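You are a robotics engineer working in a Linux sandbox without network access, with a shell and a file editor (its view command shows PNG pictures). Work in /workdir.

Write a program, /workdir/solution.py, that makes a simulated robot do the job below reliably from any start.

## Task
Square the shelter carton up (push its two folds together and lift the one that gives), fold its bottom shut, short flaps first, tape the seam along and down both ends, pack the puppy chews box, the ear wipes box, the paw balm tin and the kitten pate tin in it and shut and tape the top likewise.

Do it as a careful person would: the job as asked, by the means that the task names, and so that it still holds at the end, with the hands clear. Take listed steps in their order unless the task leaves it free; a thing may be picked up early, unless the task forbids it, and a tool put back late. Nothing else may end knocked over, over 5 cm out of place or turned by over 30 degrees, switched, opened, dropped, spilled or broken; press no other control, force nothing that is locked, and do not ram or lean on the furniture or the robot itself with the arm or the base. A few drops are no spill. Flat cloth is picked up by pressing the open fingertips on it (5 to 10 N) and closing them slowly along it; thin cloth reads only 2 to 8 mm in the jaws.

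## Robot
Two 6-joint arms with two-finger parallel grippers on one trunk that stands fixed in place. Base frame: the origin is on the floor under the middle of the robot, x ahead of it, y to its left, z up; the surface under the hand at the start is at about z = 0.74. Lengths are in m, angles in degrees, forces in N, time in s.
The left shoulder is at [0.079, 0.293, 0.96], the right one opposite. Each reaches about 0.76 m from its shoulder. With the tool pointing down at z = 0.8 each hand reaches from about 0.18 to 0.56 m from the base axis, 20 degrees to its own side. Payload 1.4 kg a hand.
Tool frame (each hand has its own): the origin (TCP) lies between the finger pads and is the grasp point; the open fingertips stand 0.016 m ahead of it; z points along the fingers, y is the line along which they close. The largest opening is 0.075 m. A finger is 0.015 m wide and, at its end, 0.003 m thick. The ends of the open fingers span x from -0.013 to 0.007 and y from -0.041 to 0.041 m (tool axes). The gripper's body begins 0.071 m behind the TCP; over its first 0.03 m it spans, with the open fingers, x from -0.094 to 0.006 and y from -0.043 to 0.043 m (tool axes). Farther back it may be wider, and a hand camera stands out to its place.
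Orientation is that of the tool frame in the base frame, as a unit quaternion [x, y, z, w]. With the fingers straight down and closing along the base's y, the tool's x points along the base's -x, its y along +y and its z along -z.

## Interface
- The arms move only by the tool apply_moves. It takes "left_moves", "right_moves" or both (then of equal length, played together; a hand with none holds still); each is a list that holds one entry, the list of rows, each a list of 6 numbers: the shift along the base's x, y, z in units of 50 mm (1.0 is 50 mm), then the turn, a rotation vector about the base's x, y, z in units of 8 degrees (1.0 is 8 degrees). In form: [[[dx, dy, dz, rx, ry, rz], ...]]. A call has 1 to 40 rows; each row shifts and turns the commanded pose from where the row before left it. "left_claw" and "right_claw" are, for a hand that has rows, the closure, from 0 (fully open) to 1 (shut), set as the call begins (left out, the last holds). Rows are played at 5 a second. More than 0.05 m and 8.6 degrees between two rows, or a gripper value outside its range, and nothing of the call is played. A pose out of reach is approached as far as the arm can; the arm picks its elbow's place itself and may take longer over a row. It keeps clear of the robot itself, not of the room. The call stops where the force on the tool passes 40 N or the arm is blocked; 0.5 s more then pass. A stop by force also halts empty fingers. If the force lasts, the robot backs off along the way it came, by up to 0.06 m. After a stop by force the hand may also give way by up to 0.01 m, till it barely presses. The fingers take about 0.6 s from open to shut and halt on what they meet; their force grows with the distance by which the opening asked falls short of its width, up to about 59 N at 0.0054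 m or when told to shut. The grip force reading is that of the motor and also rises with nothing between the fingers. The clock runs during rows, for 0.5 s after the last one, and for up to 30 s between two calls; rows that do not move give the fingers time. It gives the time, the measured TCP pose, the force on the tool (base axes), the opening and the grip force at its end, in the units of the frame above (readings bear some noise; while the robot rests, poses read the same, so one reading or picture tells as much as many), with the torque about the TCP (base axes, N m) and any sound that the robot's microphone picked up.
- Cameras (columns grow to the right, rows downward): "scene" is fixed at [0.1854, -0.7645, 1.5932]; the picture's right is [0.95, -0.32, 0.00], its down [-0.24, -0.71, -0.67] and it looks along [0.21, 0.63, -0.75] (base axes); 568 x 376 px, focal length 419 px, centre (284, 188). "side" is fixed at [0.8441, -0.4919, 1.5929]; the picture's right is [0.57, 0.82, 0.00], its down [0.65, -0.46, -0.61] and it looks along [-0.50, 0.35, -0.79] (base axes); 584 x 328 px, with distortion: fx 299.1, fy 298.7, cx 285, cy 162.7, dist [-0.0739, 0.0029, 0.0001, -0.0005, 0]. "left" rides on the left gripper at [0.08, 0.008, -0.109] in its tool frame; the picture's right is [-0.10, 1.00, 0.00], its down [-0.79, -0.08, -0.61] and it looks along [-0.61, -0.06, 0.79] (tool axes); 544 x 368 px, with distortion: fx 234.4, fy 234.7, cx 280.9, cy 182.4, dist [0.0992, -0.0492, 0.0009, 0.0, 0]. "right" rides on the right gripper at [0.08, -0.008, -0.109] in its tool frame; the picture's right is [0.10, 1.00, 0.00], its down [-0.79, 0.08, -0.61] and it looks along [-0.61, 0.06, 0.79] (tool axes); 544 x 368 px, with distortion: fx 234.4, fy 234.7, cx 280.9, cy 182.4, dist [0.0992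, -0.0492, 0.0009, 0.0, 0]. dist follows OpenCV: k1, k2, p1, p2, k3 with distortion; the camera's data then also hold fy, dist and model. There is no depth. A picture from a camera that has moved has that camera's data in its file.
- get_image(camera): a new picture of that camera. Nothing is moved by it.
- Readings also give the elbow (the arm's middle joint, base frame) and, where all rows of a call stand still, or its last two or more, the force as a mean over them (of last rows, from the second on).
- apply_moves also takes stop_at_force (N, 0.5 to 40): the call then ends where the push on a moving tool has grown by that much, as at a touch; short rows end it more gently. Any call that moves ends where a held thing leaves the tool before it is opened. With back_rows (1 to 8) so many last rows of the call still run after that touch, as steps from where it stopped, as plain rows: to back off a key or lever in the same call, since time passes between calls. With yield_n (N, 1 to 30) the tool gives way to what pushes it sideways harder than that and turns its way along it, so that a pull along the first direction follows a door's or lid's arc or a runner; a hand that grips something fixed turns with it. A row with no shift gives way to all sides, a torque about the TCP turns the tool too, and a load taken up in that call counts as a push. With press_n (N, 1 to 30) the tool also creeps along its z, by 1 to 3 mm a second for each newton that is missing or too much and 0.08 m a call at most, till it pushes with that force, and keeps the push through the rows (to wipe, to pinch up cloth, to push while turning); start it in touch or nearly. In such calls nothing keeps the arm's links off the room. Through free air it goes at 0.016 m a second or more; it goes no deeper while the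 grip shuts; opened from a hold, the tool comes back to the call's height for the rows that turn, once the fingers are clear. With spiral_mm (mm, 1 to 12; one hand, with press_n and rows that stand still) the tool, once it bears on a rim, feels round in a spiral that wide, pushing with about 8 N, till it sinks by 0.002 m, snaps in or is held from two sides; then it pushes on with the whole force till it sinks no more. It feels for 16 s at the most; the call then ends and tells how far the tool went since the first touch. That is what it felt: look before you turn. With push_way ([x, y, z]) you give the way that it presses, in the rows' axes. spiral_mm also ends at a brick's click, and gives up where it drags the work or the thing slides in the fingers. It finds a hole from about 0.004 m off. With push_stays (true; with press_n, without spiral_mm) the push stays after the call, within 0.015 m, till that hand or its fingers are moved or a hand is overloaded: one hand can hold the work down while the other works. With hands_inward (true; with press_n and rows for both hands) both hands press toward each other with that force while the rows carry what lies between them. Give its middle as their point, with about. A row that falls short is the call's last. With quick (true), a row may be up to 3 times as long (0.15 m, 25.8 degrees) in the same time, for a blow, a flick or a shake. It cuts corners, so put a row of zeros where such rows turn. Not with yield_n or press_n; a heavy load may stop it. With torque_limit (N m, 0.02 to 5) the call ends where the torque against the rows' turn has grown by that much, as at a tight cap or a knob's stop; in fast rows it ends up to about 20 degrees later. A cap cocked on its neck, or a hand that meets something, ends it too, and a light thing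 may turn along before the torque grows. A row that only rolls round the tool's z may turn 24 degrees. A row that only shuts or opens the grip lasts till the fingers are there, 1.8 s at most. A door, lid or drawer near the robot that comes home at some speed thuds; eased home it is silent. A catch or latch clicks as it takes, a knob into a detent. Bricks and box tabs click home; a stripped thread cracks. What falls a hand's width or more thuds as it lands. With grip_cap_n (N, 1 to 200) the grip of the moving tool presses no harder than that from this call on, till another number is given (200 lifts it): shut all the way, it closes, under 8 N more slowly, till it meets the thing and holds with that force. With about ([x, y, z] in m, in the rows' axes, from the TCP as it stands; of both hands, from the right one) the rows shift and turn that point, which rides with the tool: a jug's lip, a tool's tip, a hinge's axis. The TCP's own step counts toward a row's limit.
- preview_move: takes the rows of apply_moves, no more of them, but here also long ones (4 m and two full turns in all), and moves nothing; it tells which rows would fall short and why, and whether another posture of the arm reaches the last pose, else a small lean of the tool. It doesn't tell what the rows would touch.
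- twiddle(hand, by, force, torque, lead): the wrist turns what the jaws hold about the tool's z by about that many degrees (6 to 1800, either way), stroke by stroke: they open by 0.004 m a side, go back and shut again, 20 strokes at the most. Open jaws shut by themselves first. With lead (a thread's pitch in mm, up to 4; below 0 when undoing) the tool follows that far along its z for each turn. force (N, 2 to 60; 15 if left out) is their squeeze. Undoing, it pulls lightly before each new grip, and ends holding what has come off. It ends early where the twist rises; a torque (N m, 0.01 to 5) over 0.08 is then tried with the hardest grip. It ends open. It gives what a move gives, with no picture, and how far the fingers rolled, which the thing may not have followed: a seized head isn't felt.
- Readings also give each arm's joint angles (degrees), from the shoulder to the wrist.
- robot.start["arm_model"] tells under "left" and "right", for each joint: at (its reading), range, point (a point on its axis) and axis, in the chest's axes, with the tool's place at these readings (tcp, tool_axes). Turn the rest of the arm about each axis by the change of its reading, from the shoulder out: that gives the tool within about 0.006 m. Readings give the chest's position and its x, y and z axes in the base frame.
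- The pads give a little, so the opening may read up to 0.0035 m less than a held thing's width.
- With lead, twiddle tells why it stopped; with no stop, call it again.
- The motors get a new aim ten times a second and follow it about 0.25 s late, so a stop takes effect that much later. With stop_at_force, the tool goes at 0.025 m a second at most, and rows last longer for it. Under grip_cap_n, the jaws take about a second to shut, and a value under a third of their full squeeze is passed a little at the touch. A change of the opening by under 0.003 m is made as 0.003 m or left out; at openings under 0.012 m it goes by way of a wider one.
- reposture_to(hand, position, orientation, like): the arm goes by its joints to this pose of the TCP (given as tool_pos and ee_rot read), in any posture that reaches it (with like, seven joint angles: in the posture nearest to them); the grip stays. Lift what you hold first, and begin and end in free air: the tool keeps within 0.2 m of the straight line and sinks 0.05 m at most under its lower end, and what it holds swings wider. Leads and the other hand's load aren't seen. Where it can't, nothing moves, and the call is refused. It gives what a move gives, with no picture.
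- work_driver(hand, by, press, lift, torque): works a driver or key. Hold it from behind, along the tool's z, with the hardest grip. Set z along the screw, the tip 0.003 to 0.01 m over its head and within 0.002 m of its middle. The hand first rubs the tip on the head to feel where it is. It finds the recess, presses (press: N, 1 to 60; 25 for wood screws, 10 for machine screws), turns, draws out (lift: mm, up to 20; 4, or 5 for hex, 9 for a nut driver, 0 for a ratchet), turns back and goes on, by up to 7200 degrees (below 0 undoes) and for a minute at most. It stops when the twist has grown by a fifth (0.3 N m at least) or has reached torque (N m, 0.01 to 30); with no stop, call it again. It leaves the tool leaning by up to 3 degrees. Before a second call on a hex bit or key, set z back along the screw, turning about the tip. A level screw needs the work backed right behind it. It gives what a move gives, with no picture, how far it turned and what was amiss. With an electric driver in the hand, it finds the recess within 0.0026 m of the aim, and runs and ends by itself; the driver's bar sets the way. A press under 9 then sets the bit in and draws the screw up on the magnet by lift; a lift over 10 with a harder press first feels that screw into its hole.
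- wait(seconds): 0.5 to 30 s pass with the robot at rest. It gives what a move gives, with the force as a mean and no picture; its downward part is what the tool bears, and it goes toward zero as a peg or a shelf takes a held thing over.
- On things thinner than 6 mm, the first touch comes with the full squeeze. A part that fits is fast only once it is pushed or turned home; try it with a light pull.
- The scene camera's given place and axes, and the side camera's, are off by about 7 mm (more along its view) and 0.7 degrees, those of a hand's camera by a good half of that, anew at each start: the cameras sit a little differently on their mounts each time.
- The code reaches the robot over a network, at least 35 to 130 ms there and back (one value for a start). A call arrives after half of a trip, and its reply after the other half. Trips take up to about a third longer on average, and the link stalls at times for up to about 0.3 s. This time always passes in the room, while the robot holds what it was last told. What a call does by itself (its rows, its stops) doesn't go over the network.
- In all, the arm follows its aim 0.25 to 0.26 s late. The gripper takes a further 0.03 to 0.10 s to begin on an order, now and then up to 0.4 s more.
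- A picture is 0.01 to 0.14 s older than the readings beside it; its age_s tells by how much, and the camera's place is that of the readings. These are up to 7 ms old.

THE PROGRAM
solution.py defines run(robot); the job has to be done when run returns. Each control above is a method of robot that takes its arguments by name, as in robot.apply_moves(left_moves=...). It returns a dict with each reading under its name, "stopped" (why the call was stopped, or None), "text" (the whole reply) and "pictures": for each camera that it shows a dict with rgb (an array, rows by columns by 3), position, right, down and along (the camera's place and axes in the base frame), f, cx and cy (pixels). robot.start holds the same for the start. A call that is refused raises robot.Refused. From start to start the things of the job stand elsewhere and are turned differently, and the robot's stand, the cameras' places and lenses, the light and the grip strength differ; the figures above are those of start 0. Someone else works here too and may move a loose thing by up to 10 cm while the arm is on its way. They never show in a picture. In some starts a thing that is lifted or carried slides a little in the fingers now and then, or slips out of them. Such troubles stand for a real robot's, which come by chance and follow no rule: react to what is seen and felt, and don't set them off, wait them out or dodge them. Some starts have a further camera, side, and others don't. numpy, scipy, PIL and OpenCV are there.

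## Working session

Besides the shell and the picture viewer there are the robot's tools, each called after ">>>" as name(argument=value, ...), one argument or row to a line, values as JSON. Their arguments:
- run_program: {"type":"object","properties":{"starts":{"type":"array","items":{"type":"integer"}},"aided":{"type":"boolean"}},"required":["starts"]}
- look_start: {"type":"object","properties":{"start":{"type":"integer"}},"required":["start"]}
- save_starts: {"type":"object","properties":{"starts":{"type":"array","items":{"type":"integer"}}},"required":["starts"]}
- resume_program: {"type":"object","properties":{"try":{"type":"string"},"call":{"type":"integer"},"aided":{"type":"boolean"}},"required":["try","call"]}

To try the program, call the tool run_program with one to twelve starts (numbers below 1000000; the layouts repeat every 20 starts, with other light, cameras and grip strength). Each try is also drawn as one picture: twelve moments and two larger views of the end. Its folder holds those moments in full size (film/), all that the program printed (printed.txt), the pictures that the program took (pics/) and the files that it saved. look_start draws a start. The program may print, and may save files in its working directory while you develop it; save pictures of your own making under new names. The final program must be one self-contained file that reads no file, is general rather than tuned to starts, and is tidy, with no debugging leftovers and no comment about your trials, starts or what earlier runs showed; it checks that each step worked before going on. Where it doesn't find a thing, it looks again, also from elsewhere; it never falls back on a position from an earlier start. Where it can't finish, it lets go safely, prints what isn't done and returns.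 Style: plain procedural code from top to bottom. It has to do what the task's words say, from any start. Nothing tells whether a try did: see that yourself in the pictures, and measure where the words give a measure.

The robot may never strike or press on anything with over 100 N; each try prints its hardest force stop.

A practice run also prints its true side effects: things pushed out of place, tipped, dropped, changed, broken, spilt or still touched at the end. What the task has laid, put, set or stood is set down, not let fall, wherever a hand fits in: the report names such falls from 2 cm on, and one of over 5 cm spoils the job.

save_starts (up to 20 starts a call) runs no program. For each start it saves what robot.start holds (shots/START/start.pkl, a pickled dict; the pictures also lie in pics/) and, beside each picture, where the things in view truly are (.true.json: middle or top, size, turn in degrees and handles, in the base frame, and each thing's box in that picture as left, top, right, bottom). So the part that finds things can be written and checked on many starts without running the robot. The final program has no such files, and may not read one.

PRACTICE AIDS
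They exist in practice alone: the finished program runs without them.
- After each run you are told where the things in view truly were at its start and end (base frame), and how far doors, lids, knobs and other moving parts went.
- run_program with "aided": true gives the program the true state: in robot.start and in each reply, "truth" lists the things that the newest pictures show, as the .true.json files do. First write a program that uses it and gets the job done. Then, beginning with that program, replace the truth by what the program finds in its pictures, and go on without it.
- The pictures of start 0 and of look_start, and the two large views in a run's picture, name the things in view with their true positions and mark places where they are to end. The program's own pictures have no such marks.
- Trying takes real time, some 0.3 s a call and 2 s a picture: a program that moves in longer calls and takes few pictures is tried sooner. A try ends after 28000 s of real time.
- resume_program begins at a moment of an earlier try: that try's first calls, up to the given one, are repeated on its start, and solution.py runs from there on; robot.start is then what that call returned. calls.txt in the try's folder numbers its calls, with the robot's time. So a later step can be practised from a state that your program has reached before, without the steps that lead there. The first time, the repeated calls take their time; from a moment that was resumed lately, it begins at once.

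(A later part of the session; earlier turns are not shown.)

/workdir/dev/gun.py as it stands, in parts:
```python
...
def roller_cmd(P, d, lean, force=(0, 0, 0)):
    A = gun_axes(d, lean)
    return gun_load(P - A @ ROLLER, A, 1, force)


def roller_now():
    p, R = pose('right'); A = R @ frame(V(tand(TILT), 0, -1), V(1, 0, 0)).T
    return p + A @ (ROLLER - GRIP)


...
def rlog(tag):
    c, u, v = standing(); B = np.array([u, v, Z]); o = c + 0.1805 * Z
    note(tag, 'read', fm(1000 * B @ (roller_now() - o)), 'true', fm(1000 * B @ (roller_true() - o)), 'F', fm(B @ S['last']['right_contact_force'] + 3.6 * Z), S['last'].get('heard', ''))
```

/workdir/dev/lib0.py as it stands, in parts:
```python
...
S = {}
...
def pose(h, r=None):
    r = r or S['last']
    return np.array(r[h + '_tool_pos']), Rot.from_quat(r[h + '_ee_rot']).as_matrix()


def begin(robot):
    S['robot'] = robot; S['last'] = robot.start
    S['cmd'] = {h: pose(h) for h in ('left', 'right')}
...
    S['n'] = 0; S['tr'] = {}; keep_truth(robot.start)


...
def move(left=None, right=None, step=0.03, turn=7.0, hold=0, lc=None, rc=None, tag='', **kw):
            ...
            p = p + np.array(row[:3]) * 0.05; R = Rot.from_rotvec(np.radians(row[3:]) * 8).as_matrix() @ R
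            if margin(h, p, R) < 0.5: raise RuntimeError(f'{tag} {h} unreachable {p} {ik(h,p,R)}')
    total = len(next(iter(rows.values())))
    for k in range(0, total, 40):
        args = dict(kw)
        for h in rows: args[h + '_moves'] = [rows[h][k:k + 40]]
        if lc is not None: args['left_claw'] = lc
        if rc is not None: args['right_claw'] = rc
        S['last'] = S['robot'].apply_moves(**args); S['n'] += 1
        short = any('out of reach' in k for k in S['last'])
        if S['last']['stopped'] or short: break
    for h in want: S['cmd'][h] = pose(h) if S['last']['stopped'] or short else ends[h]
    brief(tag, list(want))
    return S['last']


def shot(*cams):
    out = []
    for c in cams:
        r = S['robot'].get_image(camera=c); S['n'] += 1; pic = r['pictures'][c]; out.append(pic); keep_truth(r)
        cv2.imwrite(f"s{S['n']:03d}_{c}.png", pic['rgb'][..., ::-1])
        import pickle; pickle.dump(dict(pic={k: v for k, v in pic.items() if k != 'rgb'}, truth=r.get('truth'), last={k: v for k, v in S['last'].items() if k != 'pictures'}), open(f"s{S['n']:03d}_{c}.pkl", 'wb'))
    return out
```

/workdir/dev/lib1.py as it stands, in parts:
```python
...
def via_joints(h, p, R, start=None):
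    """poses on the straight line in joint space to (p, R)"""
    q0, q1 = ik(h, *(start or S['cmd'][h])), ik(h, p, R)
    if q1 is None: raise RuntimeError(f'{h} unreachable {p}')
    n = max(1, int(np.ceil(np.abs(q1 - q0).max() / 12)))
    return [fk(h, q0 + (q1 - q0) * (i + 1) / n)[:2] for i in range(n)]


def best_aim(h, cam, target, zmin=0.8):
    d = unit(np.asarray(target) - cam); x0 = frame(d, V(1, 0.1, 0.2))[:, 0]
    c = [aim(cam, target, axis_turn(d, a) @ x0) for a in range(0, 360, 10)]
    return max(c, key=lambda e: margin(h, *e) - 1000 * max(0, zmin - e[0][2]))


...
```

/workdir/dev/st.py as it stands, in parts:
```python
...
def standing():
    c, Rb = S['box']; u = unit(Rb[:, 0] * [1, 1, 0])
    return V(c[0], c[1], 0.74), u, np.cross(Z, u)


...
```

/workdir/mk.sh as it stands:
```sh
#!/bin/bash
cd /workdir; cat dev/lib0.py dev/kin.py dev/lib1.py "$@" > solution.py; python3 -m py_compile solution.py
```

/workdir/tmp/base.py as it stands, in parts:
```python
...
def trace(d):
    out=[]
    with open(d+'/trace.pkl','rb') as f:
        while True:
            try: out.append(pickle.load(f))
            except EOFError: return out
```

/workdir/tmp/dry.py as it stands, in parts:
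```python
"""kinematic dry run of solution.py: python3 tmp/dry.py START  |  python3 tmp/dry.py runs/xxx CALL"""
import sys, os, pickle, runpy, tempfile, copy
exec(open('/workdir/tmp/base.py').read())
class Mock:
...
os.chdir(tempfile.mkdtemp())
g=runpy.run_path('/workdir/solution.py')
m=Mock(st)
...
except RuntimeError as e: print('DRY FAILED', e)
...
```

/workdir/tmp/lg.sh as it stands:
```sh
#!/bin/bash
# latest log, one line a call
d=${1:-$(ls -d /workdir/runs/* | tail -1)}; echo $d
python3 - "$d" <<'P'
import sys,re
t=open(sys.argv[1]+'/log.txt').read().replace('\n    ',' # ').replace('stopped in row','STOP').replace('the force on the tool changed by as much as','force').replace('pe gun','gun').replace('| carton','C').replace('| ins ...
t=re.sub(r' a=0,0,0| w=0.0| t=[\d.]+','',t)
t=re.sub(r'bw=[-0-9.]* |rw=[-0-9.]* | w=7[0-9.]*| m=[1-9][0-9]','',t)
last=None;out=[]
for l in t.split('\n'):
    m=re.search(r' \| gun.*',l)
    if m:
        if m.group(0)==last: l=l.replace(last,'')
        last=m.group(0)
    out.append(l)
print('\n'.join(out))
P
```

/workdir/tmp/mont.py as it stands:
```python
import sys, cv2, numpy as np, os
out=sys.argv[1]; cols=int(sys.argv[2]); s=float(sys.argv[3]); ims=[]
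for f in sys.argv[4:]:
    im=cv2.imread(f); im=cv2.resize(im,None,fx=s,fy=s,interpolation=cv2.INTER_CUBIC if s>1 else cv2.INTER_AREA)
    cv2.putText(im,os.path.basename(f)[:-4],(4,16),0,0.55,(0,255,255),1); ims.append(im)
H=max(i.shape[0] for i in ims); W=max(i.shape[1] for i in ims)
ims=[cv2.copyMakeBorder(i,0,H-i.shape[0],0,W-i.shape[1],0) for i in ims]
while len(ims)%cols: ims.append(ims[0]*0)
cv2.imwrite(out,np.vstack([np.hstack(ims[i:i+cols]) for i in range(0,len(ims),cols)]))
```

View /workdir/tmp/a.png

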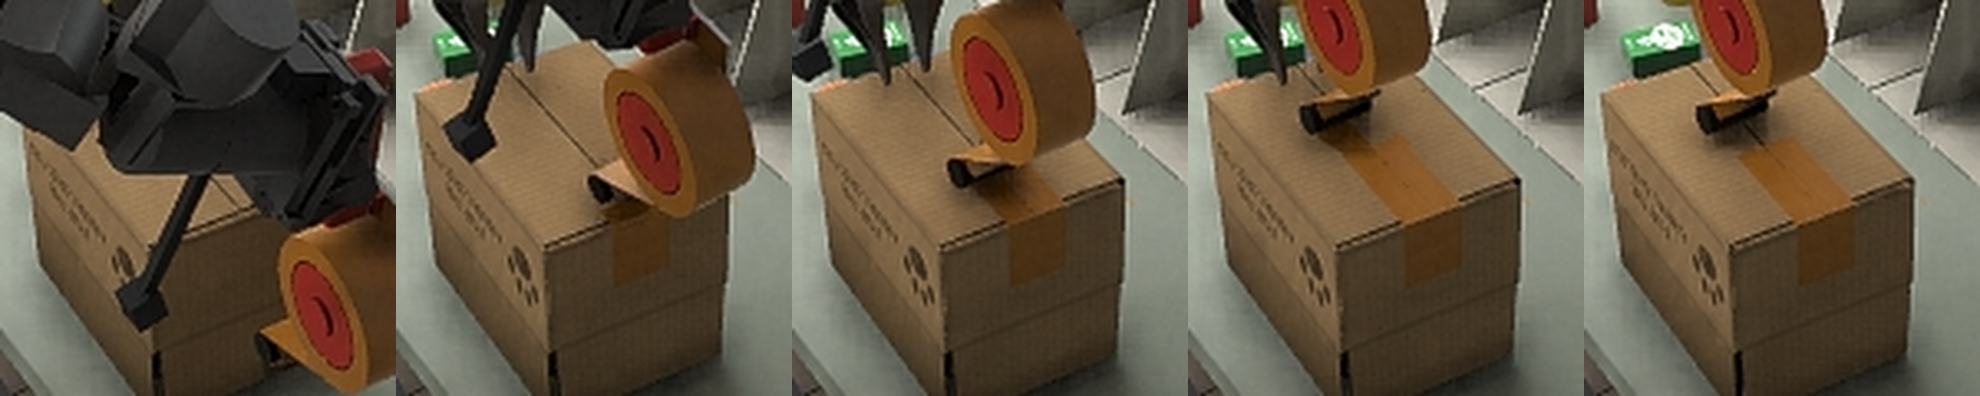

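```bash
cd /workdir
cat > mkr.sh <<'E'
#!/bin/bash
# mkr.sh RUNNUMBER N files... : build for a resume after the program's log entry N of that run
cd /workdir; d=$(ls -d runs/$1_*); n=$2; shift 2
cat dev/lib0.py dev/kin.py dev/lib1.py "$@" > solution.py
python3 - $d $n <<'P'
import sys,re
exec(open('/workdir/tmp/base.py').read())
d,n=sys.argv[1],int(sys.argv[2]); es=[e for e in trace(d) if e['n']<=n]; e=es[-1]
open('/workdir/solution.py','a').write('\nRESUME = '+repr({h:(p.tolist(),R.tolist()) for h,(p,R) in e['cmd'].items()})+'\n')
c=[l.split() for l in open(d+'/calls.txt') if re.match(r'\d+ ',l)]
print('resume',d[5:],'call',[l[0] for l in c if abs(float(l[1])-e['r']['clock'])<0.11 and l[3]=='apply_moves'])
P
python3 tmp/dry.py $d $n
E
chmod +x mkr.sh
python3 - <<'E'
s=open('dev/lib0.py').read()
s=s.replace("    S['n'] = 0;","    if 'RESUME' in globals(): S['cmd'] = {h: (np.array(p), np.array(R)) for h, (p, R) in RESUME.items()}\n    S['n'] = 0;")
open('dev/lib0.py','w').write(s)
s=open('tmp/dry.py').read()
s=s.replace("try: g['run'](Mock(st))","m=Mock(st)\nif 'RESUME' in g: m.c={h:(np.array(p),np.array(R)) for h,(p,R) in g['RESUME'].items()}\ntry: g['run'](m)")
open('tmp/dry.py','w').write(s)
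E
cat > dev/e22.py <<'E'

def run(robot):
    begin(robot)
    shot('scene', 'side')
    c, u, v = standing(); top = 0.1805; r = 0.012; e = 0.1135
    def go(*seq, **kw):
        move(right=[roller_cmd(c + a * u + (top + z) * Z, -u, lean, -fu * u - fz * Z) for a, z, lean, fu, fz in seq], step=kw.pop('step', 0.006), tag=str(seq[-1]), **kw); rlog(np.round(seq[-1], 3))
    go((e + r, -0.052, -5, 0, 0), (e + r, -0.052, -5, 7, 0), hold=2)
    go((e + r, -0.012, -5, 7, -1)); y0 = roller_now() @ u
    for z in np.arange(-0.009, 0.03, 0.003):
        go((e + r, z, -5, 6.5, -1))
        if roller_now() @ u < y0 - 0.014: break
    a = (roller_now() - c) @ u
    go((a, r, -3, 2.5, 7)); go((0.02, r, 5, 2, 7)); go((0.0, r, 5, 2, 7)); shot('scene')
    p, R = pose('left'); move(left=[(p + 0.003 * Z, R)], step=0.005, tag='ease'); move(left=[(p + 0.02 * Z, R)], step=0.005, tag='ease'); move(left=[(p + 0.06 * Z - 0.1 * u, R)], tag='leave')
    move(left=via_joints('left', *best_aim('left', c + 0.12 * v - 0.26 * u + 0.27 * Z, c - 0.08 * u + 0.17 * Z)), tag='watch'); shot('left')
    go((-0.05, r, 10, 2, 7)); go((-0.09, r, 15, 2, 7)); shot('scene', 'left')
E
./mkr.sh 043 21 dev/st.py dev/gun.py dev/e22.py
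```

```text
resume 043_start13 call ['98']
dry end; min margin 11.0
```

>>> resume_program(
  try="043_start13",
  call=102,
  aided=true,
)

```text
start 13: the program ran to its end; ended at 251 s after 21 calls; force stops 0; side effects: shelter gun is still touched; picture: runs/047_start13/film.png
truly, at the start (base frame, m): shelter carton middle [0.405, -0.136, 0.742], turned -86.0 degrees; puppy chews box middle [0.353, 0.031, 0.757], turned -100.0 degrees; shelter carton inside top [0.361, -0.139, 0.818], turned -86.0 degrees; ear wipes box middle [0.434, 0.219, 0.753], turned -98.0 degrees; paw balm tin middle [0.369, 0.136, 0.755], turned 14.0 degrees; kitten pate tin middle [0.464, 0.13, 0.757], turned -68.0 degrees; shelter carton left bottom flap middle [0.318, -0.107, 0.748], turned to 0.0 degrees (shut 90.0, open 0.0); shelter carton front bottom flap middle [0.317, -0.142, 0.742], turned to 0.0 degrees (shut 90.0, open 0.0); shelter carton left wall middle [0.403, -0.101, 0.748], turned to 2.0 degrees (shut 90.0, open 0.0); keeper cap middle [0.291, 0.468, 0.749], turned -93.0 degrees; treat tube middle [0.278, 0.326, 0.781], turned -83.0 degrees; shelter carton back bottom flap middle [0.327, -0.292, 0.751], turned to 0.0 degrees (shut 90.0, open 0.0); shelter carton left top flap middle [0.487, -0.095, 0.748], turned to 0.0 degrees (shut 90.0, open 0.0); shelter carton front top flap middle [0.494, -0.13, 0.742], turned to 0.0 degrees (shut 90.0, open 0.0); treat tube middle [0.388, 0.329, 0.781], turned -80.0 degrees; shelter carton back wall middle [0.415, -0.286, 0.751], turned to 178.0 degrees (shut 90.0, open 0.0)
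truly, at the end (base frame, m): shelter carton middle [0.282, -0.138, 0.877], turned -89.0 degrees; puppy chews box middle [0.353, 0.031, 0.757], turned -100.0 degrees; shelter carton inside top [0.358, -0.131, 0.922], turned -89.0 degrees; ear wipes box middle [0.434, 0.219, 0.753], turned -98.0 degrees; paw balm tin middle [0.369, 0.136, 0.755], turned 14.0 degrees; kitten pate tin middle [0.464, 0.13, 0.757], turned -68.0 degrees; red tape gun middle [0.352, -0.048, 1.079], turned -80.0 degrees; shelter carton left wall middle [0.356, -0.025, 0.865], turned to 89.7 degrees (shut 90.0, open 0.0); shelter carton left bottom flap middle [0.357, -0.058, 0.916], turned to 90.0 degrees (shut 90.0, open 0.0); shelter carton back bottom flap middle [0.397, -0.13, 0.928], turned to 89.5 degrees (shut 90.0, open 0.0); shelter carton left top flap middle [0.356, -0.035, 0.781], turned to -0.0 degrees (shut 90.0, open 0.0); shelter carton front bottom flap middle [0.32, -0.132, 0.928], turned to 90.3 degrees (shut 90.0, open 0.0); shelter carton back wall middle [0.435, -0.135, 0.877], turned to 90.3 degrees (shut 90.0, open 0.0); shelter carton back top flap middle [0.434, -0.145, 0.789], turned to 2.2 degrees (shut 90.0, open 0.0); shelter carton right bottom flap middle [0.36, -0.205, 0.932], turned to 90.0 degrees (shut 90.0, open 0.0); shelter carton front top flap middle [0.282, -0.148, 0.789], turned to -0.1 degrees (shut 90.0, open 0.0)
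truly, parts that move: shelter carton left bottom flap turns from 90 (shut) to 0 (open) degrees: 0 at the start, 0 to 90 on the way, 90 at the end; shelter carton front bottom flap turns from 90 (shut) to 0 (open) degrees: 0 at the start, 0 to 90.3 on the way, 90.3 at the end; shelter carton left wall turns from 90 (shut) to 0 (open) degrees: 2 at the start, 2 to 89.7 on the way, 89.7 at the end; shelter carton back bottom flap turns from 90 (shut) to 0 (open) degrees: 0 at the start, 0 to 89.5 on the way, 89.5 at the end; shelter carton left top flap turns from 90 (shut) to 0 (open) degrees: 0 at the start, 0 to 0 on the way, -0 at the end; shelter carton front top flap turns from 90 (shut) to 0 (open) degrees: 0 at the start, -0.1 to 0.1 on the way, -0.1 at the end; shelter carton back wall turns from 90 (shut) to 0 (open) degrees: 178 at the start, 90.3 to 178 on the way, 90.3 at the end; shelter carton right bottom flap turns from 90 (shut) to 0 (open) degrees: 90 at the start, 90 to 90 on the way, 90 at the end
```

```bash
cd /workdir && d=$(ls -d runs/* | tail -1); echo $d; cat $d/note.txt; tmp/lg.sh | grep -E 'ease|leave|watch' | cut -c1-200; ls $d/*.png | tr '\n' ' '; python3 tmp/mont.py tmp/a.png 4 0.8 $(ls $d/s0*.png | tail -4)
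```

```text
runs/047_start13
[ 0.126 -0.052 -5.     7.     0.   ] read 120,-4,-55 true 132,-5,-54 F 7,1,0 rip
[ 0.126 -0.012 -5.     7.    -1.   ] read 120,-4,-13 true 133,-3,-12 F 4,0,-1 rip
[ 0.126 -0.009 -5.     6.5   -1.   ] read 121,-3,-9 true 133,-3,-9 F 6,0,-1 
[ 0.126 -0.006 -5.     6.5   -1.   ] read 120,-2,-6 true 131,-3,-4 F 5,0,0 
[ 0.126 -0.003 -5.     6.5   -1.   ] read 113,3,3 true 125,4,5 F 6,0,3 rip
[ 0.126  0.    -5.     6.5   -1.   ] read 77,-9,9 true 85,-10,10 F 0,0,0 
[ 0.077  0.012 -3.     2.5    7.   ] read 60,-11,8 true 66,-10,11 F 0,-1,4 rip
[0.02  0.012 5.    2.    7.   ] read 6,-5,8 true 11,-5,11 F 1,0,5 rip, rip
[0.    0.012 5.    2.    7.   ] read -15,-5,9 true -10,-5,11 F 1,1,3 rip
[-0.05   0.012 10.     2.     7.   ] read -72,-1,9 true -67,0,11 F 1,-1,6 rip, rip
[-0.09   0.012 15.     2.     7.   ] read -108,-1,9 true -104,-1,11 F 2,-1,4 rip
[13] ease  | l 350,-54,936 e=0,0,1 F=1,-1,1 w=30.4 # bb=90 bt=2 fb=90 lb=90 rb=90 th=89.7 C 359,-151,866 y-89 p-90 r-0 | gun 354,-175,1076 y-72 91
[14] ease  | l 350,-54,951 e=-1,0,-1 F=-2,1,-1 w=30.4 # bb=90 bt=2 fb=90 lb=90 rb=90 th=89.7 C 359,-151,866 y-89 p-90 r-0 | gun 354,-175,1076 y-71 91
[15] leave  | l 348,46,992 e=0,0,1 F=1,0,1 w=30.4 # bb=90 fb=90 lb=90 rb=90 th=89.7 C 359,-151,865 y-89 p-90 r-0 | gun 353,-175,1076 y-71 91
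[16] watch  | l 390,39,930 e=-2,-1,0 F=1,0,-1 w=30.4 # bb=90 bt=2 fb=90 lb=90 rb=90 th=89.7 C 359,-151,866 y-89 p-90 r-0 | gun 354,-175,1076 y-71 91
runs/047_start13/film.png runs/047_start13/s001_scene.png runs/047_start13/s002_side.png runs/047_start13/s012_scene.png runs/047_start13/s017_left.png runs/047_start13/s020_scene.png runs/047_start13/s021_left.png 
```

View /workdir/tmp/a.png

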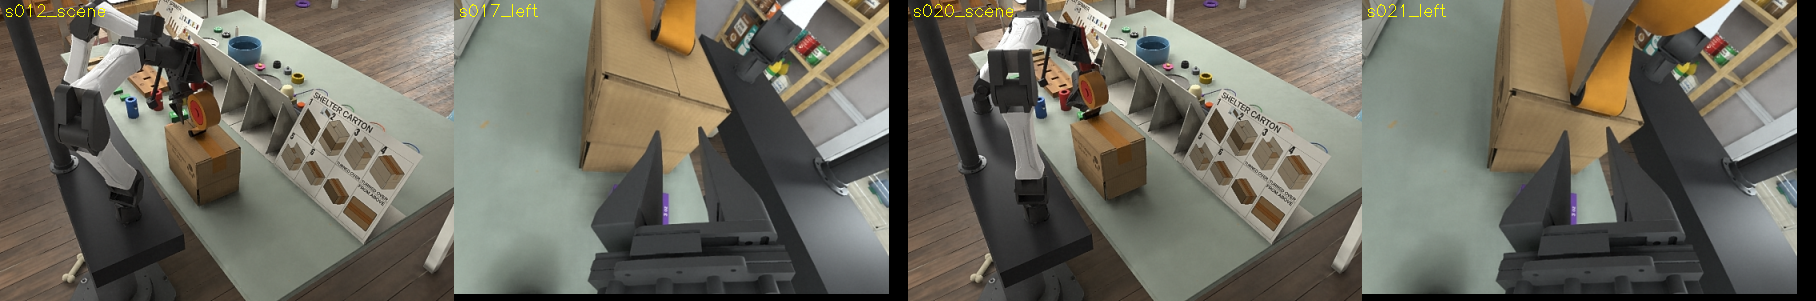

